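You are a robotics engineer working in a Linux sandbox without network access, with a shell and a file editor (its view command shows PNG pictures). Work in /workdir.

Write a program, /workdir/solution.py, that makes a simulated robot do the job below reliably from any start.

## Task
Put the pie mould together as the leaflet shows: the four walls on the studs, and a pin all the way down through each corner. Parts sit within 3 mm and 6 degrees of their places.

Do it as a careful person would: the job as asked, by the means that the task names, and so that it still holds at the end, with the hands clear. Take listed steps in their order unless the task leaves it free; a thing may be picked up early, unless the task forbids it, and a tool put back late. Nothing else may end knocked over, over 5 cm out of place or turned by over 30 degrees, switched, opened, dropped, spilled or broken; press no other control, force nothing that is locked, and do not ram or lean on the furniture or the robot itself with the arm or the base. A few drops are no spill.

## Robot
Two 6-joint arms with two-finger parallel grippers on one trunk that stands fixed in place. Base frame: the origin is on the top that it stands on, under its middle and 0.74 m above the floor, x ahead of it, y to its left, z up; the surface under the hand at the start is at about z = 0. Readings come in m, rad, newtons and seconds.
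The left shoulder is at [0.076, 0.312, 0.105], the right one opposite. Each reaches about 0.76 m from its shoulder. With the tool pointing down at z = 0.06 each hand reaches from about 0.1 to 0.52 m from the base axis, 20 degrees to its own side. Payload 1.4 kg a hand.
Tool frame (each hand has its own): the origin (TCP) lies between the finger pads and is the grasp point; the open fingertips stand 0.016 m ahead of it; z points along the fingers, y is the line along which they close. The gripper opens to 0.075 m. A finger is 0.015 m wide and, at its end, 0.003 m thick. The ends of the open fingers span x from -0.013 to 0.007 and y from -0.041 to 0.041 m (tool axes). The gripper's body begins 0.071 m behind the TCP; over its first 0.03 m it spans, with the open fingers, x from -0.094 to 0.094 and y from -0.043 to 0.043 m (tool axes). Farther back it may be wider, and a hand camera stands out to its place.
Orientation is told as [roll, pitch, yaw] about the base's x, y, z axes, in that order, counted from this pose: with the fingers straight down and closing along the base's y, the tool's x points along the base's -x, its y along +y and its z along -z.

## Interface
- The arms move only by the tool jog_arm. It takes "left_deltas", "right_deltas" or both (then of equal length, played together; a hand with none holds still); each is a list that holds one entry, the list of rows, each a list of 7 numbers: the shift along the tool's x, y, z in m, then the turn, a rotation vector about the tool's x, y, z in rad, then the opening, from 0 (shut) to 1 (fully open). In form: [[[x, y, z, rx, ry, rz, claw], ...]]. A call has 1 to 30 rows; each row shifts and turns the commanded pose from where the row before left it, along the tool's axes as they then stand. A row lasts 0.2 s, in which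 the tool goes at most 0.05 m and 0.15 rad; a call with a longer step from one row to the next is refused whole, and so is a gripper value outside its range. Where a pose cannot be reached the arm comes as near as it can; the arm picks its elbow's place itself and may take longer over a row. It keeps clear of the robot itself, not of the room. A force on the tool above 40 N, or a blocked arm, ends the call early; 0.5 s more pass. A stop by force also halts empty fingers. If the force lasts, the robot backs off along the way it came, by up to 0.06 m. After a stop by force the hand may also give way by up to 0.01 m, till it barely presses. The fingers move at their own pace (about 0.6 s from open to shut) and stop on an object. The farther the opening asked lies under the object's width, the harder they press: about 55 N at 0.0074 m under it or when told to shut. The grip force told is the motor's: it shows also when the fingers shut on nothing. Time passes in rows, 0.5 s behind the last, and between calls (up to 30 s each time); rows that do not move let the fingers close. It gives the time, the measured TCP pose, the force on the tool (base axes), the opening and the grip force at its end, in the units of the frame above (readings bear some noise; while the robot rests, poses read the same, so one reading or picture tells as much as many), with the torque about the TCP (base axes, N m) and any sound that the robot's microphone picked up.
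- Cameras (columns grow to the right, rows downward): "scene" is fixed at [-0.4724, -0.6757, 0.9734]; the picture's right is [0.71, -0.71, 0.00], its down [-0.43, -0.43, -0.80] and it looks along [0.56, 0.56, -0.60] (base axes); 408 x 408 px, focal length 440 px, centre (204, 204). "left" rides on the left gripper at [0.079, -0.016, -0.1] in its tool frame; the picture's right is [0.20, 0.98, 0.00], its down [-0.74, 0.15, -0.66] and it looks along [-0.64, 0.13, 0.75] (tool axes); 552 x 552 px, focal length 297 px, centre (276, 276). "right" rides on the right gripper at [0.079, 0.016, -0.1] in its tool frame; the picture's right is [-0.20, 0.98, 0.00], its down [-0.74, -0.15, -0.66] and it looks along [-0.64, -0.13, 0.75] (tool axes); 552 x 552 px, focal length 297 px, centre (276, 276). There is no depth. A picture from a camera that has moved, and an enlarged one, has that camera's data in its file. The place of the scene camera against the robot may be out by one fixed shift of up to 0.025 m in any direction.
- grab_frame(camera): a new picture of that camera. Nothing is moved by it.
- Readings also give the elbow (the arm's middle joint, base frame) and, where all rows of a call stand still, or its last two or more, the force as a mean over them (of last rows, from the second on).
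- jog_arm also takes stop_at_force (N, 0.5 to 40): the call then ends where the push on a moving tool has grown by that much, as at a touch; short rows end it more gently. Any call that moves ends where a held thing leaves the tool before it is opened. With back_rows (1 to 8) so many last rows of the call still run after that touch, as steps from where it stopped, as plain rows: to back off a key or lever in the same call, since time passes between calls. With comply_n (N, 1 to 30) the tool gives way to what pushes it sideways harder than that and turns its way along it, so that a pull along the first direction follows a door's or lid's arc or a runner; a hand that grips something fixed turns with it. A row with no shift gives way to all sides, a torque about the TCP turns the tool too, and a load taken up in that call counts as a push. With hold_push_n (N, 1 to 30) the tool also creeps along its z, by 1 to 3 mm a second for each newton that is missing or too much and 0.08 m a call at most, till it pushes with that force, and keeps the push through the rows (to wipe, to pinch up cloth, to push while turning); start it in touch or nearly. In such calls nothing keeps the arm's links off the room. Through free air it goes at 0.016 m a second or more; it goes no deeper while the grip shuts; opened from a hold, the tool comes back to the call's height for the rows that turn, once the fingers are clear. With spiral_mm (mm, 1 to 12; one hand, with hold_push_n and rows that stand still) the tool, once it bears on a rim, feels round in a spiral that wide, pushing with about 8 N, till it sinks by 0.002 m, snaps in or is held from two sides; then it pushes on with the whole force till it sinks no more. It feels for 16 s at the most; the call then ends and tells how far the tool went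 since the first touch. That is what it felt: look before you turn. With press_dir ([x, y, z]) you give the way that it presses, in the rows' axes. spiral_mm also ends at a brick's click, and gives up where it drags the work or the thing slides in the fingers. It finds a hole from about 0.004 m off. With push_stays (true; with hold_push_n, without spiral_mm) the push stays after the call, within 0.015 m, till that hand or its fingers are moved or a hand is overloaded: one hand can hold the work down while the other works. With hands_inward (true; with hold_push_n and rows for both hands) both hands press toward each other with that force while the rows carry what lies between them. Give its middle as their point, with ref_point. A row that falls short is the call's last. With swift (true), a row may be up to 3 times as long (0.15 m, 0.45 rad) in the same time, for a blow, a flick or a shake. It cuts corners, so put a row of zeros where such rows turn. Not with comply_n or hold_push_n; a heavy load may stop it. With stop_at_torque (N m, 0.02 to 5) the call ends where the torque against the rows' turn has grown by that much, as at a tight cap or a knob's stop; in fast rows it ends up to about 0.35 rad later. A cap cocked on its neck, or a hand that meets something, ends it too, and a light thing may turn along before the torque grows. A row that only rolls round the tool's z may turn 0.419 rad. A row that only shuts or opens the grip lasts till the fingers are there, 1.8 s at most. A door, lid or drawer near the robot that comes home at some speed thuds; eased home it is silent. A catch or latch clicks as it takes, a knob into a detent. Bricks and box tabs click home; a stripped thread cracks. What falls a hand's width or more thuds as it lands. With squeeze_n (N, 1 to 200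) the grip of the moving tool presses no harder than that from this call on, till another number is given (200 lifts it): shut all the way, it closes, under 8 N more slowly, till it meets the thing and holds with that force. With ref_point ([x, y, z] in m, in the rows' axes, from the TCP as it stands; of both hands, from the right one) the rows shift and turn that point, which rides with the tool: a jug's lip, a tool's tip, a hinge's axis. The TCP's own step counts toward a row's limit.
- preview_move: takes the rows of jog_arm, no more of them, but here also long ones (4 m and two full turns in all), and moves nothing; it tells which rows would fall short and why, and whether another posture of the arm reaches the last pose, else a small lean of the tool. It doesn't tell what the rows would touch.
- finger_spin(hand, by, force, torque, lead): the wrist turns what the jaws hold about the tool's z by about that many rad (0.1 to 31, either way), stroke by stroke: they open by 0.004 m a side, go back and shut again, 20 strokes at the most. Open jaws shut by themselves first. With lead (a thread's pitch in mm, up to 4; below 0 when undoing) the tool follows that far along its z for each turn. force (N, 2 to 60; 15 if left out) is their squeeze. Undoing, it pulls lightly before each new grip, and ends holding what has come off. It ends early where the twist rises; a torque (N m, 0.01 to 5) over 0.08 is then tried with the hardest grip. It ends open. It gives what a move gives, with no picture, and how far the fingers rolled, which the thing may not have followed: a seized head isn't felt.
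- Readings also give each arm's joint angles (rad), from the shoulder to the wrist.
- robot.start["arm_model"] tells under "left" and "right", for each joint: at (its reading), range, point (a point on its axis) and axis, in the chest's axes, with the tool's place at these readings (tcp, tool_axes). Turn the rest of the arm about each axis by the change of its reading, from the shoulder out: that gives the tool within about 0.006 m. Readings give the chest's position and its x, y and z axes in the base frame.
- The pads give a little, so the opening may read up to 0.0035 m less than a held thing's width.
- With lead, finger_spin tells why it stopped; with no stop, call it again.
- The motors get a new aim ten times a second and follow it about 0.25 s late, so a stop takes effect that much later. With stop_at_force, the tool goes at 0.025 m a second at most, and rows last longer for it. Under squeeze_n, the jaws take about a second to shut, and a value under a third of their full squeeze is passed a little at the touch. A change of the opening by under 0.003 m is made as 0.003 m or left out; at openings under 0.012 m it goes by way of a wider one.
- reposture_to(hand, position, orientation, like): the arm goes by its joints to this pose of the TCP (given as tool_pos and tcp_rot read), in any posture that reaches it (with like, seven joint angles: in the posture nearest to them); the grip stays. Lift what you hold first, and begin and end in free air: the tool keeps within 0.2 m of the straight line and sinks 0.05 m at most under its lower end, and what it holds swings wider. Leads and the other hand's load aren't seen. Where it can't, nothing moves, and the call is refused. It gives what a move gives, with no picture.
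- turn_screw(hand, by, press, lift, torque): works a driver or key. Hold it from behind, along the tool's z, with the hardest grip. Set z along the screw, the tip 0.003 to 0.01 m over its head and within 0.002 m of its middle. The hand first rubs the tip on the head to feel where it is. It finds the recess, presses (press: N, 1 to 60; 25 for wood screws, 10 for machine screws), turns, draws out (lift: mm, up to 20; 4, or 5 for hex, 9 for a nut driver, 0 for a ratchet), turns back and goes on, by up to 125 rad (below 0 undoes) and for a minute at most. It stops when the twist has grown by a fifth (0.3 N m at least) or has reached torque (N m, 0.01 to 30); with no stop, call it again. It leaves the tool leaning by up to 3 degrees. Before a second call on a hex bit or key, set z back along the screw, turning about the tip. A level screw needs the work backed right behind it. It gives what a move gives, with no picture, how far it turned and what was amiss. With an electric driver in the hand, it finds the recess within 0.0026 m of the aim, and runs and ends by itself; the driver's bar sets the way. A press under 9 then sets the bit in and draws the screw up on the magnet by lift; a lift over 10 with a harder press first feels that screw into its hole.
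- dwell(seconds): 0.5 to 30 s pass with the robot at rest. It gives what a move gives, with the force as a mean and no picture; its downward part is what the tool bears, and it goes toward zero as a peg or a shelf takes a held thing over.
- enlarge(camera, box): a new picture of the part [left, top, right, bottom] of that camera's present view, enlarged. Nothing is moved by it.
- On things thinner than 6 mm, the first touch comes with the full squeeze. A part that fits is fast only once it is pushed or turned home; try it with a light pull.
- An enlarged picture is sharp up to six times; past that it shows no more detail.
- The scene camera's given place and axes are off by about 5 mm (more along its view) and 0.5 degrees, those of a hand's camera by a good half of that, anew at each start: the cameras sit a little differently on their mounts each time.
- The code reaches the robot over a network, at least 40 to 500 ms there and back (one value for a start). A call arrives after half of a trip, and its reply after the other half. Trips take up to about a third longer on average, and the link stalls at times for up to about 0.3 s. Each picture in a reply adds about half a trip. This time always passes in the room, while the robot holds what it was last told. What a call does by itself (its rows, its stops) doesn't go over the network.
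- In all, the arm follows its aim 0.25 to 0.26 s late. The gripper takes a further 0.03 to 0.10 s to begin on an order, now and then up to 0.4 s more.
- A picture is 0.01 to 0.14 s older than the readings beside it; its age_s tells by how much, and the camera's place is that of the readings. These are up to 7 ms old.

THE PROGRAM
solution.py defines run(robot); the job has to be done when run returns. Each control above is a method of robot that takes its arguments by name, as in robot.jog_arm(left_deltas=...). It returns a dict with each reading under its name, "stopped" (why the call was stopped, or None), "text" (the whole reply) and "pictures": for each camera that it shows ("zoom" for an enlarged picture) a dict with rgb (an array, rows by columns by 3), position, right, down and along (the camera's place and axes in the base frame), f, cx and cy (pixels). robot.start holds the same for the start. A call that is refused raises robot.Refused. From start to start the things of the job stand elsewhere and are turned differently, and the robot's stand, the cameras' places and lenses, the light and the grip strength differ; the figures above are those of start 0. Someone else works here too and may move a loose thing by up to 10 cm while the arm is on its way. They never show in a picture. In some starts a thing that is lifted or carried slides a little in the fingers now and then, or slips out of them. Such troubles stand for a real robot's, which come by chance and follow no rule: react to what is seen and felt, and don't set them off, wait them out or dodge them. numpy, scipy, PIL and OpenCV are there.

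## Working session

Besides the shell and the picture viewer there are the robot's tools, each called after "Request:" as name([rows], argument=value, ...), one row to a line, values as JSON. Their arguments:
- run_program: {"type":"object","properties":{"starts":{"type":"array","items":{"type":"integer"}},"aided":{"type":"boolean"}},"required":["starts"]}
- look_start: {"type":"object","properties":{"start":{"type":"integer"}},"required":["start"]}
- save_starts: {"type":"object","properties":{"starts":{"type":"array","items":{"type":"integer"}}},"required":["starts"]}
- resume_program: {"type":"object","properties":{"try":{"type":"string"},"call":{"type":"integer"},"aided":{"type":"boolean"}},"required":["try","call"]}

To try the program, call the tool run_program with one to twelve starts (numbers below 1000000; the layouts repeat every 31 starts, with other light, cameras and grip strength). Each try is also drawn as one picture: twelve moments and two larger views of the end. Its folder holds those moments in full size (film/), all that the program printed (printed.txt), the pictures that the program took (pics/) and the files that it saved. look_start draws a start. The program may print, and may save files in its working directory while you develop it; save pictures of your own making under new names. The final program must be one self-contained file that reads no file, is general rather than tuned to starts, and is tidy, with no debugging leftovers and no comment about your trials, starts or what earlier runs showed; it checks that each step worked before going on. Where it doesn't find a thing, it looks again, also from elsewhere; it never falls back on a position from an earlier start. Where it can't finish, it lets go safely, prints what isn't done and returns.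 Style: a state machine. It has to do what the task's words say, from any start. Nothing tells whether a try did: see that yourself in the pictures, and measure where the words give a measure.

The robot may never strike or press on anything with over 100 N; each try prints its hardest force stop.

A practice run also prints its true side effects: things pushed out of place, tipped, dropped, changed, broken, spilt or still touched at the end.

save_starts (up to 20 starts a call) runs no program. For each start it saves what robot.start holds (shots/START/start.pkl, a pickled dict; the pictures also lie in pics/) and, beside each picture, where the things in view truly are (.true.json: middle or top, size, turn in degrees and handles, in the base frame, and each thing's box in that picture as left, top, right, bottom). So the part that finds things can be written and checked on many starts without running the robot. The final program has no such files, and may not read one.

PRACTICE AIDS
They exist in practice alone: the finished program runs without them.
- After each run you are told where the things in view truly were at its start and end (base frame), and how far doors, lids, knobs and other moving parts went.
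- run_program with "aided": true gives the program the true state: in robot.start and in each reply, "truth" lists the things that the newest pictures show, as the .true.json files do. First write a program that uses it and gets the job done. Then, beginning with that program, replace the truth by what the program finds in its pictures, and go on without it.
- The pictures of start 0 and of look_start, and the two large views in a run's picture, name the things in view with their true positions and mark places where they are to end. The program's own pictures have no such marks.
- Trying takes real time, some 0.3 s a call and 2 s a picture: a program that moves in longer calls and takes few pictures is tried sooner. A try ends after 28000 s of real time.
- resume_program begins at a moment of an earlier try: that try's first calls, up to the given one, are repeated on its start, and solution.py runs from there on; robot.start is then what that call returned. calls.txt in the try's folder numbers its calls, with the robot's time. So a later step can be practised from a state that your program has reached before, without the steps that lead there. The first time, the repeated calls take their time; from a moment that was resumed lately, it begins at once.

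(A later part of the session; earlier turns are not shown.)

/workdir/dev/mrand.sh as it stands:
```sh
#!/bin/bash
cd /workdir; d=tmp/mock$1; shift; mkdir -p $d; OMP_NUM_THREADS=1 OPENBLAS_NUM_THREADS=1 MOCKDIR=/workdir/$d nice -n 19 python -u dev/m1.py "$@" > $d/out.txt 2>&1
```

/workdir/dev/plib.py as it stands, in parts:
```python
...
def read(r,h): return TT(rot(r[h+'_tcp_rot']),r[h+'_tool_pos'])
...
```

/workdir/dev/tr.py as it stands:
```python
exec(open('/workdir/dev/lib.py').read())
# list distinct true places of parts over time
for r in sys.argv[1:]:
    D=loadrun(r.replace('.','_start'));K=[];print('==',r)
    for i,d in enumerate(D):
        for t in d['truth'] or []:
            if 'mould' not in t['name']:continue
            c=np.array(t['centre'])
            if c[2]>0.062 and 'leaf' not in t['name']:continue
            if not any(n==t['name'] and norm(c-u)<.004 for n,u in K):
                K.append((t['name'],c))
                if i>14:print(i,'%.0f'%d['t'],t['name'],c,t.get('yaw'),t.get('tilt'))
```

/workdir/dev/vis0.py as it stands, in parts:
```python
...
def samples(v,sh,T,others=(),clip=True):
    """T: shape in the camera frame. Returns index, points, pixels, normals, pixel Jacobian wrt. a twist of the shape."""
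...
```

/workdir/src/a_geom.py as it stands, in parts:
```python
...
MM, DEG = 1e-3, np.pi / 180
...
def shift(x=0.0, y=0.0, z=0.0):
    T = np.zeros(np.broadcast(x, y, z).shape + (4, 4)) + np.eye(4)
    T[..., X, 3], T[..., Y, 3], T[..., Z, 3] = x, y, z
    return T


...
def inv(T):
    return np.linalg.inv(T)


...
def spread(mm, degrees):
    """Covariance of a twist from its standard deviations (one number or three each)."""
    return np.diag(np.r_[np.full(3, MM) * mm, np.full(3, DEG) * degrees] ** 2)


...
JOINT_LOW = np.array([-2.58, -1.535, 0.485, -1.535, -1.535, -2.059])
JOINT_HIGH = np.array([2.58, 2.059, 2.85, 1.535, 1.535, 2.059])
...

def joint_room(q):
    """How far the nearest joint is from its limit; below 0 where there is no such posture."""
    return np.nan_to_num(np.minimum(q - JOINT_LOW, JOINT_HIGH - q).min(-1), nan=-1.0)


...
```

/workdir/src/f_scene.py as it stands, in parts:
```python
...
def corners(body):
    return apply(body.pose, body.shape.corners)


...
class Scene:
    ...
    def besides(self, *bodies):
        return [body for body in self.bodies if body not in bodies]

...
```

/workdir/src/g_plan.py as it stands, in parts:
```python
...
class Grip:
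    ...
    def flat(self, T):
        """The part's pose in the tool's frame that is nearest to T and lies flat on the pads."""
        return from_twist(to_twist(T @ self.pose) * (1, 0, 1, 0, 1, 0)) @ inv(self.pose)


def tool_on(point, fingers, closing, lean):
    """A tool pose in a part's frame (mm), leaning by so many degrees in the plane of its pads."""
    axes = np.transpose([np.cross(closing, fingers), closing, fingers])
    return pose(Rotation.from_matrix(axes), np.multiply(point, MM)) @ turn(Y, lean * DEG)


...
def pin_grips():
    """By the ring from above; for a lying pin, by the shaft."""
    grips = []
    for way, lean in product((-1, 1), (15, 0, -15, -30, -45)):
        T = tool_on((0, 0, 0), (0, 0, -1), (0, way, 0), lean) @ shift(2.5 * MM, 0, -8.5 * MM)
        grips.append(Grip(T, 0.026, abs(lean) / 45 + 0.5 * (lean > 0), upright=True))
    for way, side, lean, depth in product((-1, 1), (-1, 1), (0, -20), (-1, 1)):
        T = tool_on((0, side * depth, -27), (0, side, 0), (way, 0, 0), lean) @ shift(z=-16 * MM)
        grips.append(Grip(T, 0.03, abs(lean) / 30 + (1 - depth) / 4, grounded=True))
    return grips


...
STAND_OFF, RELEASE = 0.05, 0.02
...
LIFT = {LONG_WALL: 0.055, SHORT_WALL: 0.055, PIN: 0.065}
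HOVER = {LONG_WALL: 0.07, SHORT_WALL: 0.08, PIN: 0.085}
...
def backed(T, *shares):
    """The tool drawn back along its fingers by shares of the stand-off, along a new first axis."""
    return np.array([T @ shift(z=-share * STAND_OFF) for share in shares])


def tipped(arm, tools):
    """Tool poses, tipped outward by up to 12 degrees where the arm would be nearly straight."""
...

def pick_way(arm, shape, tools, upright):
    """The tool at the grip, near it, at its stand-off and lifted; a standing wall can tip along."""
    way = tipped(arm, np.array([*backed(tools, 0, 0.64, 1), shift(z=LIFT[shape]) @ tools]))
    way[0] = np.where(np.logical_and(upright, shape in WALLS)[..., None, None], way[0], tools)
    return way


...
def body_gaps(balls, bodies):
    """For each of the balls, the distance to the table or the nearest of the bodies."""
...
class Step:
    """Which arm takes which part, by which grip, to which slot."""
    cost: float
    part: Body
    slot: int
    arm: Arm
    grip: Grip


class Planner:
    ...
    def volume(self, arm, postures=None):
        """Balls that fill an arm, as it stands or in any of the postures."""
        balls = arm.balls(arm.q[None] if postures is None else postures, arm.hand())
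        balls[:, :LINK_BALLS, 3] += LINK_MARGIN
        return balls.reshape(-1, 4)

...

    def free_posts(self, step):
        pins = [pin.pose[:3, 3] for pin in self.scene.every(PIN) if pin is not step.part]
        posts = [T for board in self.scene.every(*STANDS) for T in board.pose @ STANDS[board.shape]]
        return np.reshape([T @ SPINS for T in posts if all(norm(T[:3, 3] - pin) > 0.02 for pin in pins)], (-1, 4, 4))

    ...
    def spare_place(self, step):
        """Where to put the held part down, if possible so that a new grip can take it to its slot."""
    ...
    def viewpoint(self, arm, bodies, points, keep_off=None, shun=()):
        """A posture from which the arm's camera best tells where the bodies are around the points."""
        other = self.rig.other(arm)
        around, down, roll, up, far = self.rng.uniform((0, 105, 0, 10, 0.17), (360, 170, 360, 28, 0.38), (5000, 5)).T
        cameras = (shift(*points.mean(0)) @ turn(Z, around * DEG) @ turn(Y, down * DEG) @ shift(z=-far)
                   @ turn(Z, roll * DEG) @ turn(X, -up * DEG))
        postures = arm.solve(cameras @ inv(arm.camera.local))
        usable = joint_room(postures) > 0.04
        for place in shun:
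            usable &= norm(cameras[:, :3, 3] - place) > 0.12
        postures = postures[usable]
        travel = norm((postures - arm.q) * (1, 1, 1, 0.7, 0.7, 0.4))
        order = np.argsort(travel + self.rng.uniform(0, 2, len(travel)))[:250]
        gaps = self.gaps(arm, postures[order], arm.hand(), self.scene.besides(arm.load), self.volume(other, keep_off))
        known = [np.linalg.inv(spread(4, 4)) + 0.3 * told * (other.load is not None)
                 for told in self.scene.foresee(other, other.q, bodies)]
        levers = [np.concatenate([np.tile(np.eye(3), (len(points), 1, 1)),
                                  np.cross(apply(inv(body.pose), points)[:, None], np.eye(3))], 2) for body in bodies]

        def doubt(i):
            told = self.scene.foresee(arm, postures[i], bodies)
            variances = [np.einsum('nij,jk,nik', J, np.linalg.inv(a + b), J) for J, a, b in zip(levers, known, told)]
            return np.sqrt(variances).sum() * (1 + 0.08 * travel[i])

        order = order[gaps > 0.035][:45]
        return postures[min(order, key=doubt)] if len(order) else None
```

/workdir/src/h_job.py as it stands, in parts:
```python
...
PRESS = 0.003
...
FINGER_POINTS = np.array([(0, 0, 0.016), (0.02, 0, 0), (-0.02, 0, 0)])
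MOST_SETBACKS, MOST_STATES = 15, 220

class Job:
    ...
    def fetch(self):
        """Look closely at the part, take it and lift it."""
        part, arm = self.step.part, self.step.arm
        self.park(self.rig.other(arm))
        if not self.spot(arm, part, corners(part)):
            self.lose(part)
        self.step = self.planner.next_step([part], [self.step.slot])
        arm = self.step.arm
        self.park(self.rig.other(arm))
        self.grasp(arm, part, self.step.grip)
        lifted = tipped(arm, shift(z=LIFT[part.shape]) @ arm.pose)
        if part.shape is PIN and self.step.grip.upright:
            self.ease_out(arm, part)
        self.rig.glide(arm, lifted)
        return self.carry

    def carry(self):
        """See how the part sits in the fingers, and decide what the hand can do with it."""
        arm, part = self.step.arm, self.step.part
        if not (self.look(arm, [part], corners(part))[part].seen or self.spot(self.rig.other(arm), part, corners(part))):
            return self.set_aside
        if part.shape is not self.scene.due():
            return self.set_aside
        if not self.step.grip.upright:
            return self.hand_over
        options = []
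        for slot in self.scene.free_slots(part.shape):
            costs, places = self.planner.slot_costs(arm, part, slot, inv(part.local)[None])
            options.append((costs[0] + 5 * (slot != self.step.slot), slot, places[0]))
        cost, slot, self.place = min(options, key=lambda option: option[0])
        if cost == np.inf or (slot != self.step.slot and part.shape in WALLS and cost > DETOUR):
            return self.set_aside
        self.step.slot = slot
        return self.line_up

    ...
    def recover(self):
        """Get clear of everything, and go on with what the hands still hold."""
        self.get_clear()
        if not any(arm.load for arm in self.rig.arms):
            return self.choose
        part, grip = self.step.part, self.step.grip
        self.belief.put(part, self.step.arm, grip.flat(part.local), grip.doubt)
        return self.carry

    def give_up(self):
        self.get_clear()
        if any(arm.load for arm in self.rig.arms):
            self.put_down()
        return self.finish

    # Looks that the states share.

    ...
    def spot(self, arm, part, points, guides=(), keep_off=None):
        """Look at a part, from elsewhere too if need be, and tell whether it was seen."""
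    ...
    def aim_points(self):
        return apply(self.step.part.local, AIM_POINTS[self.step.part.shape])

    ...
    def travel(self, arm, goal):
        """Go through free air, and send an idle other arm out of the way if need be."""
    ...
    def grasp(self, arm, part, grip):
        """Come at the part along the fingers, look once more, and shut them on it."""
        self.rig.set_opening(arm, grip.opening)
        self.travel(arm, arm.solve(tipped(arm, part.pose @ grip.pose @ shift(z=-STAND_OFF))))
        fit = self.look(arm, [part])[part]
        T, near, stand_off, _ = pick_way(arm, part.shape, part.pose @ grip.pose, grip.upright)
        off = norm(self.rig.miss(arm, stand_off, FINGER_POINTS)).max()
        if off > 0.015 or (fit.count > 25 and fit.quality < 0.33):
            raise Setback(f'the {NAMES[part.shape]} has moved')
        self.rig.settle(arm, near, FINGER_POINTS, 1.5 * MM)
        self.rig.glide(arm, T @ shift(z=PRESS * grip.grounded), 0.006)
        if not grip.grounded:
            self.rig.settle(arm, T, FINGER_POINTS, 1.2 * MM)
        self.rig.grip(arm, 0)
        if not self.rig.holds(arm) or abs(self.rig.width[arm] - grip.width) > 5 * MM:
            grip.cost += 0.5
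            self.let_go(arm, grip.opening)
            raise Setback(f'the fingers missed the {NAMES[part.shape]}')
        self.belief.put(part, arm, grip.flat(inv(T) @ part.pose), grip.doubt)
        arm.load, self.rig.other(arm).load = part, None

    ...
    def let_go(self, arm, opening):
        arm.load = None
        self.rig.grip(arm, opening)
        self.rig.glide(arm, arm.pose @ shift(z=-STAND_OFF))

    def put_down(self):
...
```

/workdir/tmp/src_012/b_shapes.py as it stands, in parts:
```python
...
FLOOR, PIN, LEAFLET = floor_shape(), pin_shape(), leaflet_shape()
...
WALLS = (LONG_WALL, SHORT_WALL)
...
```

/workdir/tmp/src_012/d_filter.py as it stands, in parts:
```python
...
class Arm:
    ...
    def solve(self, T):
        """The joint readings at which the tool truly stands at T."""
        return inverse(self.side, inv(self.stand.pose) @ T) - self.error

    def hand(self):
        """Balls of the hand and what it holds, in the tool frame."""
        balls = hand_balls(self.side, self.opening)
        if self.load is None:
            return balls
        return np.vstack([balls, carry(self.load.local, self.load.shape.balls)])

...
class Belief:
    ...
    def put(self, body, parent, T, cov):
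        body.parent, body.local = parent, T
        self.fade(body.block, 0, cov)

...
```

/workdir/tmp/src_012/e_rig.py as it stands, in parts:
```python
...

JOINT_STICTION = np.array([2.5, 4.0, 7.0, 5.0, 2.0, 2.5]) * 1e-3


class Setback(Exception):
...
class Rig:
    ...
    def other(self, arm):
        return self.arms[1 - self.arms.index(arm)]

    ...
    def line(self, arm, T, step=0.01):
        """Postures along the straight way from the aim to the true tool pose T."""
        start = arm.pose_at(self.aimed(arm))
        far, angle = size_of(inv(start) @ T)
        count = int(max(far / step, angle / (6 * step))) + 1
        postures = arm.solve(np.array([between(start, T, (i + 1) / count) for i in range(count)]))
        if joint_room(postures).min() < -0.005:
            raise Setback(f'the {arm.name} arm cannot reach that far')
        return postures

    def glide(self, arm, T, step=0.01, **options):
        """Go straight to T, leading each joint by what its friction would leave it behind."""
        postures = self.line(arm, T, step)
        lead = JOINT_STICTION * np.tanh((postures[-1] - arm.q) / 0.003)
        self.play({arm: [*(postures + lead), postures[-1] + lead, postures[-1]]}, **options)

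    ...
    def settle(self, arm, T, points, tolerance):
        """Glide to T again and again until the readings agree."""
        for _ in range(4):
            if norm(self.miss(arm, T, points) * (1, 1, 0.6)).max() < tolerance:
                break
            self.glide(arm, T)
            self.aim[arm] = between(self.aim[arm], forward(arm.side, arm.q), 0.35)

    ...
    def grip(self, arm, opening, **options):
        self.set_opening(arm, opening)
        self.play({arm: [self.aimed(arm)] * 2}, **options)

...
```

```bash
cd /workdir && sed -n '14,27p;196,216p;416,432p' runs/017_start59/log.txt | cut -c1-170; grep -B14 -A3 "missed the pin" runs/017_start54/log.txt | cut -c1-170
```

```text
  30.4 FETCH long6 left slot 1 cost 13.6 grip[0.0 20.5 1.5 0.0 127.3 -127.3] 0.024
  30.4    route l 1 [0.99 0.16 1.78 0.87 0.19 0.64]
  62.4    v14 l x1.0 long6 q0.66 n284 d[1.5 2.4 -2.3 0.9 -0.1 -0.4] 
  62.4   grasp left long6 grip[0.0 20.5 1.5 0.0 127.3 -127.3] 0.024 flange
  62.4    route l 1 [ 1.05  0.2   1.78  1.11 -0.01 -1.62]
  70.5    v15 l x1.0 long6 q0.77 n136 d[-0.5 -0.8 1.6 -0.3 0.0 -0.2] 
  72.3    glide l miss [ 0.2 -1.2  0.4] 0.3deg F [-1. -1. -0.]
  74.5    glide l miss [ 1.  -0.9 -0.3] 0.1deg F [-3. -4. -1.]
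  75.7    glide l miss [0.3 0.2 0.3] 0.2deg F [-0.  0. -1.]
  76.9    grip l 0 -> 0.0 41.5
  78.1    grip l 0.024 -> 0.0239 0.1
  80.2    glide l miss [ 1.   0.9 -2.2] 0.0deg F [ 1.  1. -1.]
  80.2 PRINT Setback in fetch: the fingers missed the long wall.
  80.2 RECOVER
 316.7 LINE_UP short5 right slot 1 cost 0.8 grip[-8.0 0.4 53.5 0.0 150.0 0.0] 0.034
 316.7    route r 2 [1.3  0.54 1.09 1.12 0.3  0.7 ]
 323.1    v57 r x1.0 floor0 q0.73 n342 d[0.8 -0.4 0.5 -0.6 -0.2 0.0] 
 323.1    v57 r x1.0 short5 q0.71 n118 d[-0.1 0.2 0.1 0.0 -0.0 0.1] hold[-0.5 0.6 0.5 0.2 0.1 0.1]
 325.8    glide r miss [-1.8 -3.1 -6.7] 1.5deg F [-0. -4. -2.]
 326.9    glide r miss [-1.2 -1.9 -4.6] 1.1deg F [ 0.  2. -0.]
 328.2    glide r miss [-0.9 -1.7 -4.1] 0.7deg F [2. 8. 2.]
 329.4    glide r miss [-0.4 -0.5 -4. ] 0.4deg F [1. 5. 0.]
 330.6    glide r miss [-0.6 -0.4 -2.1] 0.3deg F [2. 8. 1.]
 330.6    v58 l x1.0 floor0 q0.00 n0 UNSEEN d[0.0 0.0 -0.0 -0.0 0.0 -0.0] 
 330.6    v58 l x1.0 short5 q0.00 n0 UNSEEN d[0.0 -0.0 0.0 0.0 -0.0 0.0] hold[-0.5 0.6 0.5 0.2 0.1 0.1]
 330.6    v59 l x1.0 floor0 q0.00 n0 UNSEEN d[0.0 0.0 -0.0 -0.0 0.0 -0.0] 
 330.6    v59 l x1.0 short5 q0.00 n0 UNSEEN d[0.0 -0.0 0.0 0.0 -0.0 0.0] hold[-0.5 0.6 0.5 0.2 0.1 0.1]
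 330.6    v60 l x1.0 floor0 q0.00 n0 UNSEEN d[0.0 0.0 -0.0 -0.0 0.0 -0.0] 
 330.6    v60 l x1.0 short5 q0.00 n0 UNSEEN d[0.0 -0.0 0.0 0.0 -0.0 0.0] hold[-0.5 0.6 0.5 0.2 0.1 0.1]
 330.6 PRINT Setback in line_up: the short wall is not to be seen in the fingers.
 330.6 RECOVER
 336.2    grip l 0.039599999999999996 -> 0.0395 0.1
 338.6    glide r miss [-0.4 -1.2  0.8] 0.1deg F [-0. -3. -2.]
 338.6    v61 r x1.0 short5 q0.73 n118 d[-0.1 0.6 -0.1 -0.0 0.1 -0.2] hold[-0.5 0.5 0.5 0.1 0.2 0.1]
 338.6 LINE_UP short5 right slot 1 cost 0.8 grip[-8.0 0.4 53.5 0.0 150.0 0.0] 0.034
 505.8 LINE_UP short5 right slot 1 cost 0.8 grip[-8.0 0.4 53.5 0.0 150.0 0.0] 0.034
 505.8    route r 1 [1.3  0.53 1.11 1.11 0.31 0.7 ]
 507.4    v112 r x1.0 floor0 q0.74 n351 d[0.2 0.0 0.4 -0.1 -0.0 -0.0] 
 507.4    v112 r x1.0 short5 q0.74 n116 d[-0.2 0.1 0.2 0.0 -0.1 0.1] hold[-0.4 0.3 0.1 0.2 0.2 -0.0]
 509.9    glide r miss [-1.  -3.7 -7.7] 1.1deg F [-0.  4. -0.]
 511.1    glide r miss [ 0.5 -2.9 -5.2] 1.0deg F [0. 5. 3.]
 512.3    glide r miss [-0.9 -2.1 -4.5] 0.6deg F [-0.  4.  0.]
 513.5    glide r miss [-0.7 -2.9 -4.2] 0.7deg F [-1. -4. -2.]
 514.7    glide r miss [-0.8 -0.4 -0.8] 0.2deg F [0. 3. 0.]
 514.7    route l 2 [ 0.44  0.03  2.2   1.46  0.54 -0.81]
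 518.9    v113 l x1.9 floor0 q0.55 n262 d[0.9 1.3 -0.4 0.5 -0.2 -0.3] 
 518.9    v113 l x1.9 short5 q0.77 n186 d[-0.5 -0.0 2.2 0.1 0.9 0.0] hold[-0.5 0.3 -0.4 0.2 1.1 -0.0]
 518.9    v114 r x1.5 floor0 q0.69 n224 d[0.4 -1.0 0.5 -0.0 -0.1 0.0] 
 518.9    v114 r x1.5 short5 q0.71 n119 d[0.6 -0.0 -0.4 -0.1 -0.8 0.0] hold[-0.4 0.3 -0.0 0.2 0.3 -0.0]
 522.0    glide r miss [-1.9  1.5 -1.5] 0.3deg F [ 0. -1. -1.]
 523.2    glide r miss [-0.8  0.4 -1.5] 0.4deg F [ 0.  0. -0.]
 524.4    glide r miss [-0.2 -0.4 -1.2] 0.3deg F [ 1.  1. -1.]
 647.9   grasp left pin8 grip[6.4 0.0 6.1 173.9 0.0 -46.6] 0.026 up
 647.9    route l 1 [-1.13  0.7   0.88  1.13  0.25  0.44]
 652.8    v112 l x1.0 pin8 q0.58 n59 d[-2.0 2.0 2.6 0.6 0.4 0.8] 
 654.9    glide l miss [-2.3  1.7  3.1] 0.5deg F [-2.  2. -2.]
 656.2    glide l miss [-2.2  1.7  2.6] 0.2deg F [-0.  2. -0.]
 657.5    glide l miss [-2.   1.2  0.9] 0.1deg F [ 1. -1.  1.]
 658.8    glide l miss [-1.3  0.8  0. ] 0.1deg F [-2.  3. -1.]
 661.1    glide l miss [-0.3 -1.2  1.7] 0.5deg F [ 1. -1.  1.]
 662.5    glide l miss [-0.  -1.1  1.5] 0.5deg F [-0.  1.  0.]
 663.8    glide l miss [-1.2 -0.6 -0.4] 0.2deg F [-5. 10. -4.]
 665.1    glide l miss [ 0.7  0.1 -0.3] 0.4deg F [-4.  7. -2.]
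 666.4    grip l 0 -> 0.0082 57.9
 667.7    grip l 0.026 -> 0.0261 0.1
 669.8    glide l miss [-0.2  0.6 -3.8] 0.3deg F [ 2. -3.  1.]
 669.8 PRINT Setback in fetch: the fingers missed the pin.
 669.8 RECOVER
 669.8 FETCH pin8 left slot 2 cost 2.0 grip[7.8 0.0 4.2 166.3 0.0 -68.9] 0.026
 669.8    route l 1 [-1.12  0.5   1.2   0.89  0.08 -0.35]
```

```bash
cd /workdir && for r in 017_start59 017_start54 017_start40 017_start34 012_start33 012_start35 012_start36; do echo $r; awk '/grasp /{g=$4" "$NF} /grip [lr] 0 ->/{printf "%s:%s(%s) | ", g,$6,$7}' runs/$r/log.txt; echo; done; sed -n '28,40p' runs/017_start59/log.txt | cut -c1-150; python dev/tr.py 017.59 | head
```

```text
017_start59
long6 flange:0.0(41.5) | long6 flange:0.0027(54.5) | long6 up:0.0027(53.2) | long4 gnd:0.0635(54.8) | long4 up:0.0027(53.9) | short5 up:0.0025(53.8) | short7 flange:0.0025(53.9) | short7 up:0.0025(54.0) | pin11 up:0.0034(53.9) | pin10 up:0.0034(53.7) | pin8 up:0.008(53.3) | pin9 up:0.0032(53.5) | 
017_start54
long6 up:0.0027(58.7) | long5 up:0.0026(58.3) | short7 up:0.0024(57.9) | short4 flange:0.0026(58.1) | short4 up:0.0024(57.9) | pin10 up:0.0034(58.4) | pin9 up:0.0034(57.7) | pin11 up:0.0034(57.8) | pin8 up:0.0082(57.9) | pin8 up:0.0032(57.3) | 
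017_start40
short6 gnd:0.0616(57.5) | long7 up:0.0027(57.9) | long5 up:0.0027(58.0) | short4 flange:0.0027(58.4) | short4 up:0.0023(57.6) | short6 flange:0.0027(58.5) | short6 up:0.0023(58.0) | pin10 up:0.003(58.0) | pin11 up:0.0034(57.6) | pin8 up:0.003(58.5) | pin9 up:0.0076(58.2) | 
017_start34
long4 up:0.0027(53.0) | long5 up:0.0027(53.5) | short6 up:0.0025(53.0) | short7 up:0.0024(52.9) | pin11 up:0.0034(52.6) | pin8 up:0.0033(53.0) | pin10 up:0.0033(52.9) | pin9 up:0.0033(53.5) | 
012_start33
long5 up:0.0027(52.2) | long4 up:0.0027(52.3) | short7 up:0.0024(51.8) | short6 gnd:0.0622(51.9) | short6 up:0.0024(52.1) | pin10 up:0.0034(52.4) | pin8 up:0.0034(51.9) | pin11 up:0.0032(52.0) | pin9 up:0.0032(51.7) | 
012_start35
long5 up:0.0027(59.0) | long4 up:0.0027(58.5) | short7 up:0.0024(58.9) | short6 flange:0.0027(58.9) | short6 up:0.0024(59.0) | pin10 up:0.0034(59.2) | pin9 up:0.0034(58.9) | pin8 up:0.0034(59.0) | pin11 up:0.0032(59.2) | 
012_start36
long6 up:0.0028(52.2) | long4 flange:0.0024(52.0) | long4 up:0.0028(52.1) | short5 up:0.0024(52.3) | short7 up:0.0024(52.1) | pin8 up:0.0032(52.0) | pin9 up:0.0032(51.5) | pin10 up:0.0032(52.2) | pin11 up:0.0032(52.2) | 
  80.2 FETCH long6 left slot 1 cost 13.4 grip[0.0 20.5 1.5 90.0 0.0 0.0] 0.024
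  80.2    route l 1 [ 0.68  0.4   1.54  1.06 -0.56 -0.54]
  87.6    v16 l x1.0 long6 q0.75 n245 d[-34.5 0.5 40.0 -0.4 -0.4 0.3] 
  87.6   grasp left long6 grip[0.0 20.5 1.5 90.0 0.0 0.0] 0.024 flange
  87.6    route l 1 [ 0.73  0.45  1.46  1.17 -0.01  1.2 ]
  95.3    v17 l x1.0 long6 q0.60 n201 d[-1.6 -3.2 2.0 0.3 0.3 0.0] 
  97.5    glide l miss [ 0.9 -1.3  0.1] 0.3deg F [4. 3. 0.]
  98.8    glide l miss [-0.2 -0.3 -0.2] 0.1deg F [-1. -2.  1.]
 101.0    glide l miss [-0.2 -0.3 -0.3] 0.1deg F [-0. -0. -0.]
 102.2    grip l 0 -> 0.0027 54.5
 104.4    glide l miss [ 0.2 -2.7 -8.7] 1.1deg F [ 5.  4. -1.]
 104.4    v18 l x1.0 long6 q0.62 n100 d[1.6 -0.1 -0.3 0.5 0.5 1.6] hold[1.0 -0.1 0.2 0.4 1.5 -0.3]
 104.4 HAND_OVER long6 left slot 1 cost 13.4 grip[0.0 20.5 1.5 90.0 0.0 0.0] 0.024
== 017.59
16 88 long mould wall [0.33  0.606 0.01 ] -27.0 90
18 104 long mould wall [0.33  0.604 0.055] -27.0 91
24 156 long mould wall [0.302 0.089 0.052] 122.0 0
34 181 long mould wall [0.302 0.09  0.037] 122.0 0
39 212 long mould wall [ 0.496 -0.076  0.044] 113.0 97
45 272 long mould wall [0.226 0.047 0.05 ] -58.0 1
47 278 long mould wall [0.226 0.044 0.053] -58.0 1
51 288 long mould wall [0.226 0.043 0.037] -58.0 0
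115 526 short mould wall [0.21  0.151 0.052] -148.0 0
```

```bash
cd /workdir && grep -B16 -A6 "cannot reach" tmp/mockA/log.txt | cut -c1-150 | head -56; grep -v "^The pie" tmp/mockA/out.txt | uniq -c | tail -12
```

```text
 307.2    grip l 0.02 -> 0.02 0
 309.4    glide l miss [ 0. -0. -0.] 0.0deg F [0 0 0]
 309.4 CHECK
 309.4    see r floor0 212
 309.4    spin pin4 0
 309.4 FETCH pin5 left slot 0 cost 2.4 grip[7.8 0.0 4.2 166.3 0.0 -68.9] 0.026
 309.4    route r 1 [-0.8  -0.5   1.85  1.45 -0.   -0.  ]
 313.8    route l 1 [-1.17  0.42  1.69  0.21 -0.02 -1.77]
 316.6    see l parts board1 217
 316.6    see l pin5 81
 316.6   grasp left pin5 grip[7.8 0.0 4.2 166.3 0.0 -68.9] 0.026 up
 316.6    route l 1 [-1.16  0.81  0.85  0.76  0.35  0.36]
 320.6    see l pin5 74
 322.2    glide l miss [-0.  0. -0.] 0.0deg F [0 0 0]
 324.6    glide l miss [ 0. -0. -0.] 0.0deg F [0 0 0]
 325.8    grip l 0 -> 0.003 0
 329.4 PRINT Setback in fetch: the left arm cannot reach that far.
 329.4 RECOVER
 329.4    see l pin5 36
 329.4 LINE_UP pin5 left slot 0 cost 2.4 grip[7.8 0.0 4.2 166.3 0.0 -68.9] 0.026
 329.4 PRINT Setback in line_up: the left arm has no free way.
 329.4 RECOVER
 329.4    see l pin5 36
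--
 326.6    grip l 0.02 -> 0.02 0
 328.8    glide l miss [ 0. -0. -0.] 0.0deg F [0 0 0]
 328.8 CHECK
 328.8    see r floor0 193
 328.8    spin pin7 0
 328.8 FETCH pin6 right slot 1 cost 3.1 grip[-7.8 0.0 4.2 0.0 135.0 0.0] 0.026
 328.8    route l 1 [ 0.8  -0.5   1.85  1.45  0.    0.  ]
 333.2    route r 1 [ 1.01  0.68  1.23  0.6  -0.31  1.65]
 336.0    see r parts board2 186
 336.0    see r pin6 67
 336.0   grasp right pin6 grip[-7.8 0.0 4.2 0.0 135.0 0.0] 0.026 up
 336.0    route r 1 [ 1.15  0.84  0.81  0.76 -0.31 -0.32]
 340.0    see r pin6 75
 341.6    glide r miss [-0. -0. -0.] 0.0deg F [0 0 0]
 344.0    glide r miss [-0. -0. -0.] 0.0deg F [0 0 0]
 345.2    grip r 0 -> 0.003 0
 347.6 PRINT Setback in fetch: the right arm cannot reach that far.
 347.6 RECOVER
 347.6    see r pin6 40
 347.6 LINE_UP pin6 right slot 1 cost 3.1 grip[-7.8 0.0 4.2 0.0 135.0 0.0] 0.026
 347.6 PRINT Setback in line_up: the right arm has no free way.
 347.6 RECOVER
 347.6    see r pin6 40
--
 333.8    grip r 0.02 -> 0.02 0
 336.2    glide r miss [ 0. -0.  0.] 0.0deg F [0 0 0]
 336.2 CHECK
 336.2    see l floor0 142
 336.2    spin pin6 180
 336.2 FETCH pin4 right slot 0 cost 3.0 grip[-7.8 0.0 4.2 0.0 135.0 0.0] 0.026
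 336.2    route l 1 [ 0.8  -0.5   1.85  1.45  0.    0.  ]
 341.8    route r 2 [1.2  0.44 1.65 0.26 0.13 1.87]
      1 1020 sim 413 cpu 65 pics 95
      1 1021 sim 453 cpu 85 pics 99
      1 1022 sim 474 cpu 91 pics 99
      1 1023 sim 410 cpu 61 pics 95
      1 1024 sim 384 cpu 54 pics 91
      1 1025 sim 459 cpu 115 pics 99
      1 Setback in hand_over: the left arm has no free way.
      1 1026 sim 494 cpu 146 pics 106
      1 1027 sim 386 cpu 52 pics 91
      1 1028 sim 426 cpu 70 pics 95
      1 1029 sim 414 cpu 71 pics 95
      1 1030 sim 424 cpu 75 pics 95
```

```bash
cd /workdir && pkill -f dev/m1.py; python - <<'E'
def sub(f,a,b,c=1):
    s=open(f).read();assert s.count(a)>=1,(f,a);assert c==0 or s.count(a)==c,(f,a,s.count(a));open(f,'w').write(s.replace(a,b))
sub('src/a_geom.py','''def joint_room(q):''','''def joint_room(q, leeway=0.0):''')
sub('src/a_geom.py','''    return np.nan_to_num(np.minimum(q - JOINT_LOW, JOINT_HIGH - q).min(-1), nan=-1.0)
''','''    return np.nan_to_num((np.minimum(q - JOINT_LOW, JOINT_HIGH - q) + leeway).min(-1), nan=-1.0)
''')
sub('src/e_rig.py','''        if joint_room(postures).min() < -0.005:
''','''        if joint_room(postures, JOINT_LEEWAY).min() < 0:
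''')
sub('src/e_rig.py','''JOINT_STICTION = np.array([2.5, 4.0, 7.0, 5.0, 2.0, 2.5]) * 1e-3
''','''JOINT_STICTION = np.array([2.5, 4.0, 7.0, 5.0, 2.0, 2.5]) * 1e-3
JOINT_LEEWAY = np.array([0.005, 0.005, 0.18, 0.005, 0.005, 0.005])
''')
sub('src/g_plan.py','''    way = tipped(arm, np.array([*backed(tools, 0, 0.64, 1), shift(z=LIFT[shape]) @ tools]))
    way[0] = np.where(np.logical_and(upright, shape in WALLS)[..., None, None], way[0], tools)
    return way
''','''    way = np.array([*backed(tools, 0, 0.64, 1), shift(z=LIFT[shape]) @ tools])
    if shape in WALLS:
        way = tipped(arm, way)
        way[0] = np.where(np.array(upright)[..., None, None], way[0], tools)
    return way
''')
sub('src/h_job.py','''        lifted = tipped(arm, shift(z=LIFT[part.shape]) @ arm.pose)
''','''        lifted = pick_way(arm, part.shape, arm.pose)[-1]
''')
sub('src/g_plan.py','def pick_way(arm, shape, tools, upright):','def pick_way(arm, shape, tools, upright=False):')
sub('src/h_job.py','''        self.travel(arm, arm.solve(tipped(arm, part.pose @ grip.pose @ shift(z=-STAND_OFF))))
''','''        self.travel(arm, arm.solve(pick_way(arm, part.shape, part.pose @ grip.pose)[2]))
''')
sub('src/g_plan.py','''        T = tool_on((0, 0, 0), (0, 0, -1), (0, way, 0), lean) @ shift(2.5 * MM, 0, -8.5 * MM)
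''','''        T = tool_on((0, 0, abs(lean) / 20), (0, 0, -1), (0, way, 0), lean) @ shift(2.5 * MM, 0, -8.5 * MM)
''')
sub('src/g_plan.py','''        order = np.argsort(travel + self.rng.uniform(0, 2, len(travel)))[:250]
        gaps = self.gaps(arm, postures[order], arm.hand(), self.scene.besides(arm.load), self.volume(other, keep_off))
''','''        order, free = np.argsort(travel + self.rng.uniform(0, 2, len(travel))), []
        obstacles = self.scene.besides(arm.load), self.volume(other, keep_off)
        while len(order) and len(free) < 25:
            some, order = order[:250], order[250:]
            free += list(some[self.gaps(arm, postures[some], arm.hand(), *obstacles) > 0.035])
''')
sub('src/g_plan.py','''        order = order[gaps > 0.035][:45]
        return postures[min(order, key=doubt)] if len(order) else None
''','''        return postures[min(free[:45], key=doubt)] if free else None
''')
sub('src/g_plan.py','''        around, down, roll, up, far = self.rng.uniform((0, 105, 0, 10, 0.17), (360, 170, 360, 28, 0.38), (5000, 5)).T
''','''        samples = self.rng.uniform((0, 105, 0, 10, 0.17), (360, 170, 360, 28, 0.42), (8000, 5))
        around, down, roll, up, far = samples.T
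''')
sub('src/g_plan.py','''    def free_posts(self''','''    def landing(self, arm):
        """Where the held part comes to rest if the hand goes straight down."""
        drops = shift(z=-np.arange(0, 0.5, 2 * MM))
        gaps = body_gaps(carry(drops @ arm.pose, arm.hand()), self.scene.besides(arm.load)).min(1)
        return drops[np.argmax(gaps < 0)] @ arm.load.pose

    def free_posts(self''')
sub('src/h_job.py','''        arm, part = self.step.arm, self.step.part
        place = self.planner.spare_place(self.step)
        self.travel(arm, arm.solve(shift(z=HOVER[part.shape]) @ place @ inv(part.local)))
        self.spot(self.rig.other(arm), part, corners(part))
        height = 0.038 if part.shape is PIN else 0.012
        self.rig.settle(arm, shift(z=height) @ place @ inv(part.local), self.aim_points(), 1 * MM)
        self.rig.glide(arm, shift(z=-PRESS) @ place @ inv(part.local), 0.004)
        self.belief.put(part, None, place, spread(2, 2))
        self.let_go(arm, self.step.grip.width + RELEASE)
''','''        """Put the held part on a free spot or, if that has failed again and again, right below."""
        arm, part = self.step.arm, self.step.part
        if self.step.setbacks < 2 * PATIENCE:
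            place = self.planner.spare_place(self.step)
            self.travel(arm, arm.solve(shift(z=HOVER[part.shape]) @ place @ inv(part.local)))
            self.spot(self.rig.other(arm), part, corners(part))
            height = 0.038 if part.shape is PIN else 0.012
            self.rig.settle(arm, shift(z=height) @ place @ inv(part.local), self.aim_points(), 1 * MM)
        else:
            place = self.planner.landing(arm)
        self.rig.glide(arm, shift(z=-PRESS) @ place @ inv(part.local), 0.004)
        self.belief.put(part, None, place, spread(2, 2))
        self.let_go(arm, self.step.grip.width + RELEASE)
''')
sub('src/h_job.py','''        self.belief.put(part, self.step.arm, grip.flat(part.local), grip.doubt)
        return self.carry
''','''        self.belief.put(part, self.step.arm, grip.flat(part.local), grip.doubt)
        self.step.setbacks += 1
        if self.step.setbacks < PATIENCE:
            return self.carry
        grip.cost += 0.5
        return self.set_aside
''')
sub('src/h_job.py','''        if any(arm.load for arm in self.rig.arms):
            self.put_down()
        return self.finish
''','''        if any(arm.load for arm in self.rig.arms):
            self.step.setbacks += PATIENCE
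            self.put_down()
        return self.finish
''')
sub('src/h_job.py','MOST_SETBACKS, MOST_STATES = 15, 220','''PATIENCE = 4  # setbacks with a part in the hand, before it is put down and taken anew
MOST_SETBACKS, MOST_STATES = 25, 220''')
sub('src/g_plan.py','''    arm: Arm
    grip: Grip
''','''    arm: Arm
    grip: Grip
    setbacks: int = 0
''')
E
./mk.sh; nohup dev/mrand.sh A 1000 1002 1003 1013 $(seq 1031 1060) >/dev/null 2>&1 &
sleep 170; cat /workdir/tmp/mockA/out.txt
```

```text
Setback in line_up: the left arm has no free way.
The pie mould is put together.
1000 sim 420 cpu 65 pics 97
The pie mould is put together.
1002 sim 384 cpu 44 pics 91
The pie mould is put together.
1003 sim 406 cpu 47 pics 95
```

Request:
run_program(starts=[41,44,45,49,50,58], aided=true)

```text
start 41: the program ran to its end; ended at 696 s after 344 calls; force stops 0; side effects: none; picture: runs/018_start41/film.png
truly, at the start (base frame, m): mould floor middle [0.362, -0.016, 0.009], turned -2.0 degrees; long mould wall middle [0.237, 0.425, 0.038], turned -163.0 degrees; short mould wall middle [0.22, 0.138, 0.043], turned -13.0 degrees; mould pin middle [0.267, 0.3, 0.051], turned -89.0 degrees; mould pin middle [0.225, 0.349, 0.051], turned -89.0 degrees; long mould wall middle [0.158, -0.219, 0.01], turned 89.0 degrees; short mould wall middle [0.334, -0.235, 0.043], turned 120.0 degrees; mould pin middle [0.319, -0.378, 0.051], turned -83.0 degrees; dark mould parts board middle [0.354, -0.339, 0.021], turned -83.0 degrees; pale mould parts board middle [0.308, 0.265, 0.021], turned -89.0 degrees; mould leaflet middle [0.595, 0.28, 0.133], turned -92.0 degrees; blue gift box right lid wing middle [0.45, 0.22, -0.31], turned to 0.0 degrees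 (shut 90.0, open 0.0); almond sweet box middle [0.23, 0.243, -0.291], turned -177.0 degrees
truly, at the end (base frame, m): mould floor middle [0.362, -0.016, 0.009], turned -2.0 degrees; long mould wall middle [0.363, 0.029, 0.037], turned 179.0 degrees; short mould wall middle [0.262, -0.013, 0.037], turned -92.0 degrees; mould pin middle [0.262, -0.056, 0.053], turned -1.0 degrees; mould pin middle [0.265, 0.031, 0.053], turned 178.0 degrees; long mould wall middle [0.36, -0.06, 0.037], turned -1.0 degrees; short mould wall middle [0.462, -0.018, 0.037], turned 88.0 degrees; mould pin middle [0.46, -0.061, 0.053], turned -1.0 degrees; mould pin middle [0.461, 0.026, 0.053], turned -2.0 degrees; dark mould parts board middle [0.354, -0.339, 0.021], turned -83.0 degrees; pale mould parts board middle [0.308, 0.265, 0.021], turned -89.0 degrees
truly, parts that move: blue gift box right lid wing turns from 90 (shut) to 0 (open) degrees: 0 at the start, 0 to 0 on the way, 0 at the end
The pie mould is put together.

start 44: the program ran to its end; ended at 660 s after 352 calls; force stops 0; side effects: none; picture: runs/018_start44/film.png
truly, at the start (base frame, m): mould floor middle [0.33, -0.034, 0.009], turned -145.0 degrees; long mould wall middle [0.449, 0.295, 0.043], turned 97.0 degrees; short mould wall middle [0.219, 0.192, 0.043], turned 31.0 degrees; long mould wall middle [0.415, -0.313, 0.043], turned -86.0 degrees; short mould wall middle [0.466, -0.302, 0.043], turned 116.0 degrees; mould pin middle [0.327, -0.353, 0.051], turned -86.0 degrees; mould pin middle [0.29, -0.406, 0.051], turned -86.0 degrees; dark mould parts board middle [0.364, -0.317, 0.021], turned -86.0 degrees; pale mould parts board middle [0.31, 0.275, 0.021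], turned -90.0 degrees; mould leaflet middle [0.642, 0.282, 0.133], turned -101.0 degrees
truly, at the end (base frame, m): mould floor middle [0.33, -0.034, 0.009], turned -145.0 degrees; long mould wall middle [0.304, 0.003, 0.037], turned -145.0 degrees; short mould wall middle [0.247, -0.091, 0.037], turned -55.0 degrees; mould pin middle [0.223, -0.055, 0.053], turned 125.0 degrees; mould pin middle [0.385, 0.057, 0.053], turned -145.0 degrees; long mould wall middle [0.355, -0.071, 0.037], turned 35.0 degrees; short mould wall middle [0.411, 0.022, 0.037], turned 125.0 degrees; mould pin middle [0.273, -0.126, 0.053], turned 35.0 degrees; mould pin middle [0.435, -0.014, 0.053], turned 35.0 degrees; pale mould parts board middle [0.31, 0.275, 0.021], turned -90.0 degrees; dark mould parts board middle [0.364, -0.317, 0.021], turned -86.0 degrees
The pie mould is put together.

start 45: the program ran to its end; ended at 714 s after 335 calls; force stops 0; side effects: none; picture: runs/018_start45/film.png
truly, at the start (base frame, m): mould floor middle [0.203, -0.04, 0.009], turned -87.0 degrees; long mould wall middle [0.308, 0.272, 0.022], turned 82.0 degrees; short mould wall middle [0.246, 0.169, 0.043], turned 122.0 degrees; long mould wall middle [0.39, -0.209, 0.043], turned -111.0 degrees; short mould wall middle [0.27, -0.217, 0.043], turned -169.0 degrees; mould pin middle [0.3, -0.354, 0.051], turned -98.0 degrees; dark mould parts board middle [0.344, -0.326, 0.021], turned -98.0 degrees; pale mould parts board middle [0.31, 0.275, 0.021], turned -90.0 degrees; mould leaflet middle [0.587, 0.315, 0.133], turned -88.0 degrees; blue gift box right outer wall middle [0.43, 0.395, -0.31], turned to -0.0 degrees (shut 90.0, open 0.0); blue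 gift box right inner wall middle [0.361, 0.395, -0.31], turned to 0.0 degrees (shut 90.0, open 0.0)
truly, at the end (base frame, m): mould floor middle [0.203, -0.04, 0.009], turned -87.0 degrees; long mould wall middle [0.247, -0.039, 0.037], turned 92.0 degrees; short mould wall middle [0.207, -0.141, 0.037], turned 3.0 degrees; mould pin middle [0.241, 0.06, 0.053], turned 92.0 degrees; mould pin middle [0.155, 0.055, 0.053], turned 92.0 degrees; long mould wall middle [0.158, -0.043, 0.037], turned -87.0 degrees; short mould wall middle [0.199, 0.059, 0.037], turned -177.0 degrees; mould pin middle [0.164, -0.141, 0.053], turned 93.0 degrees; mould pin middle [0.25, -0.137, 0.053], turned 92.0 degrees; dark mould parts board middle [0.344, -0.326, 0.021], turned -98.0 degrees; pale mould parts board middle [0.31, 0.275, 0.021], turned -90.0 degrees; press leaflet middle [0.135, -0.419, -0.179], turned 180.0 degrees; mould leaflet middle [0.587, 0.315, 0.133], turned -88.0 degrees
truly, parts that move: blue gift box right outer wall turns from 90 (shut) to 0 (open) degrees: -0 at the start, -0 to -0 on the way, -0 at the end; blue gift box right inner wall turns from 90 (shut) to 0 (open) degrees: 0 at the start, 0 to 0 on the way, 0 at the end
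The pie mould is put together.

start 49: the program ran to its end; ended at 467 s after 219 calls; force stops 0; side effects: none; picture: runs/018_start49/film.png
truly, at the start (base frame, m): mould floor middle [0.277, -0.027, 0.009], turned 31.0 degrees; long mould wall middle [0.402, 0.32, 0.043], turned 92.0 degrees; short mould wall middle [0.241, 0.213, 0.043], turned -86.0 degrees; mould pin middle [0.258, 0.306, 0.051], turned -86.0 degrees; mould pin middle [0.214, 0.353, 0.051], turned -86.0 degrees; long mould wall middle [0.314, -0.327, 0.043], turned 102.0 degrees; short mould wall middle [0.479, -0.248, 0.01], turned -98.0 degrees; pale mould parts board middle [0.301, 0.273, 0.021], turned -86.0 degrees; dark mould parts board middle [0.302, -0.313, 0.021], turned -78.0 degrees; mould leaflet middle [0.626, 0.312, 0.133], turned -74.0 degrees
truly, at the end (base frame, m): mould floor middle [0.277, -0.027, 0.009], turned 31.0 degrees; long mould wall middle [0.259, 0.003, 0.038], turned -149.0 degrees; short mould wall middle [0.211, 0.048, 0.031], turned -68.0 degrees; mould pin middle [0.258, 0.306, 0.051], turned -86.0 degrees; mould pin middle [0.214, 0.353, 0.051], turned -86.0 degrees; long mould wall middle [0.3, -0.066, 0.037], turned 32.0 degrees; short mould wall middle [0.479, -0.248, 0.01], turned -98.0 degrees; mould pin middle [0.27, -0.354, 0.051], turned -78.0 degrees; mould pin middle [0.241, -0.412, 0.051], turned -78.0 degrees; pale mould parts board middle [0.301, 0.273, 0.021], turned -86.0 degrees; dark mould parts board middle [0.302, -0.313, 0.021], turned -78.0 degrees
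Setback in line_up: the mould floor is not where it should be.
Setback in line_up: the mould floor is not where it should be.
Setback in line_up: the right arm has no free way.
Setback in line_up: the mould floor is not where it should be.
Setback in line_up: right hand out of reach, approached as far as the arm can.
Setback in line_up: the right arm has no free way.
Setback in line_up: the right arm has no free way.
Setback in line_up: the right arm has no free way.
Setback in set_aside: the right arm has no free way.
Setback in set_aside: the right arm has no free way.
Setback in set_aside: the right arm has no free way.
Setback in set_aside: the right arm has no free way.
Setback in fetch: the right arm has no free way.
Setback in fetch: the right arm has no free way.
Setback in fetch: the right arm has no free way.
Setback in fetch: the right arm has no free way.
Setback in fetch: the right arm has no free way.
Setback in fetch: the right arm has no free way.
Setback in fetch: the right arm has no free way.
Setback in fetch: the right arm has no free way.
Setback in fetch: the right arm has no free way.
Setback in fetch: the right arm has no free way.
Setback in fetch: the right arm has no free way.
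Setback in fetch: the right arm has no free way.
Setback in fetch: the right arm has no free way.
Setback in finish: the right arm has no free way.
Setback in finish: the right arm has no free way.
Setback in finish: the right arm has no free way.
Setback in finish: the right arm has no free way.
Not in place: 2 of 2 short walls, 4 of 4 pins

start 50: the program ran to its end; ended at 2310 s after 968 calls; force stops 0; side effects: none; picture: runs/018_start50/film.png
truly, at the start (base frame, m): mould floor middle [0.29, 0.023, 0.009], turned -172.0 degrees; long mould wall middle [0.422, 0.328, 0.043], turned 110.0 degrees; short mould wall middle [0.202, 0.168, 0.038], turned -90.0 degrees; mould pin middle [0.27, 0.361, 0.051], turned -90.0 degrees; mould pin middle [0.23, 0.411, 0.051], turned -90.0 degrees; long mould wall middle [0.48, -0.192, 0.039], turned 80.0 degrees; short mould wall middle [0.36, -0.178, 0.043], turned -124.0 degrees; dark mould parts board middle [0.326, -0.272, 0.021], turned -82.0 degrees; pale mould parts board middle [0.31, 0.325, 0.021], turned -90.0 degrees; mould leaflet middle [0.648, 0.339, 0.133], turned -88.0 degrees; press leaflet middle [0.135, -0.369, -0.179], turned 180.0 degrees
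truly, at the end (base frame, m): mould floor middle [0.29, 0.023, 0.009], turned -172.0 degrees; long mould wall middle [0.285, 0.067, 0.037], turned -172.0 degrees; short mould wall middle [0.202, 0.168, 0.038], turned -90.0 degrees; mould pin middle [0.23, 0.411, 0.051], turned -90.0 degrees; long mould wall middle [0.296, -0.011, 0.038], turned 8.0 degrees; short mould wall middle [0.364, -0.078, 0.031], turned -170.0 degrees; mould pin middle [0.257, -0.365, 0.051], turned -82.0 degrees; pale mould parts board middle [0.31, 0.325, 0.021], turned -90.0 degrees; dark mould parts board middle [0.326, -0.272, 0.021], turned -82.0 degrees; press leaflet middle [0.135, -0.369, -0.179], turned 180.0 degrees
Setback in choose: a long wall is not to be seen.
Setback in choose: a long wall is not to be seen.
Setback in fetch: the long wall is not where it was.
Setback in fetch: the long wall is not where it was.
Setback in fetch: the long wall is not where it was.
Setback in fetch: the long wall is not where it was.
Setback in fetch: the long wall is not where it was.
Setback in fetch: the long wall is not where it was.
Setback in fetch: the long wall is not where it was.
Setback in fetch: the long wall is not where it was.
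Setback in fetch: the long wall is not where it was.
Setback in fetch: the long wall is not where it was.
Setback in fetch: the long wall is not where it was.
Setback in fetch: the long wall is not where it was.
Setback in fetch: the long wall is not where it was.
Setback in fetch: the long wall is not where it was.
Setback in fetch: the long wall is not where it was.
Setback in fetch: the long wall has moved.
Setback in fetch: the long wall is not where it was.
Setback in fetch: the long wall is not where it was.
Setback in fetch: the long wall is not where it was.
Setback in fetch: the long wall is not where it was.
Setback in fetch: the long wall is not where it was.
Setback in fetch: the long wall is not where it was.
Setback in lower: the short wall does not go down.
Not in place: 2 of 2 short walls, 4 of 4 pins

start 58: the program ran to its end; ended at 817 s after 275 calls; force stops 0; side effects: none; picture: runs/018_start58/film.png
truly, at the start (base frame, m): mould floor middle [0.392, -0.058, 0.009], turned 173.0 degrees; long mould wall middle [0.353, 0.274, 0.043], turned -92.0 degrees; short mould wall middle [0.223, 0.156, 0.022], turned 2.0 degrees; long mould wall middle [0.423, -0.246, 0.043], turned 147.0 degrees; dark mould parts board middle [0.331, -0.337, 0.021], turned -95.0 degrees; pale mould parts board middle [0.302, 0.276, 0.021], turned -92.0 degrees; mould leaflet middle [0.632, 0.248, 0.133], turned -89.0 degrees
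truly, at the end (base frame, m): mould floor middle [0.392, -0.058, 0.009], turned 173.0 degrees; long mould wall middle [0.387, -0.103, 0.037], turned -7.0 degrees; short mould wall middle [0.492, -0.071, 0.037], turned 82.0 degrees; long mould wall middle [0.399, -0.014, 0.037], turned 173.0 degrees; short mould wall middle [0.14, -0.397, 0.01], turned 88.0 degrees; mould pin middle [0.288, -0.367, 0.051], turned -95.0 degrees; mould pin middle [0.243, -0.413, 0.051], turned -95.0 degrees; dark mould parts board middle [0.331, -0.337, 0.021], turned -95.0 degrees; pale mould parts board middle [0.302, 0.276, 0.021], turned -92.0 degrees; press leaflet middle [0.135, -0.419, -0.179], turned 180.0 degrees
truly, parts that move: blue gift box right front ear turns from 90 (shut) to 0 (open) degrees: -0 at the start, -0 to -0 on the way, -0 at the end
Setback in fetch: right hand out of reach, approached as far as the arm can.
Setback in fetch: right hand out of reach, approached as far as the arm can.
Setback in fetch: right hand out of reach, approached as far as the arm can.
Setback in fetch: right hand out of reach, approached as far as the arm can.
Setback in fetch: stopped in row 11 (right hand): the arm was blocked (arm near the robot's body); the commanded pose is now the measured one.
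Setback in fetch: right hand out of reach, approached as far as the arm can.
Setback in fetch: right hand out of reach, approached as far as the arm can.
Setback in fetch: right hand out of reach, approached as far as the arm can.
Setback in fetch: right hand out of reach, approached as far as the arm can.
Setback in fetch: right hand out of reach, approached as far as the arm can.
Setback in fetch: right hand out of reach, approached as far as the arm can.
Setback in fetch: right hand out of reach, approached as far as the arm can.
Setback in fetch: right hand out of reach, approached as far as the arm can.
Setback in fetch: stopped in row 28 (right hand): the arm was blocked (arm near the robot's body); the commanded pose is now the measured one.
Setback in fetch: stopped in row 11 (right hand): the arm was blocked (arm near the robot's body); the commanded pose is now the measured one.
Setback in fetch: right hand out of reach, approached as far as the arm can.
Setback in fetch: right hand out of reach, approached as far as the arm can.
Setback in fetch: right hand out of reach, approached as far as the arm can.
Setback in fetch: right hand out of reach, approached as far as the arm can.
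Setback in fetch: right hand out of reach, approached as far as the arm can.
Setback in fetch: right hand out of reach, approached as far as the arm can.
Setback in fetch: right hand out of reach, approached as far as the arm can.
Setback in fetch: right hand out of reach, approached as far as the arm can.
Setback in fetch: right hand out of reach, approached as far as the arm can.
Setback in fetch: right hand out of reach, approached as far as the arm can.
Not in place: 1 of 2 short walls, 4 of 4 pins
```

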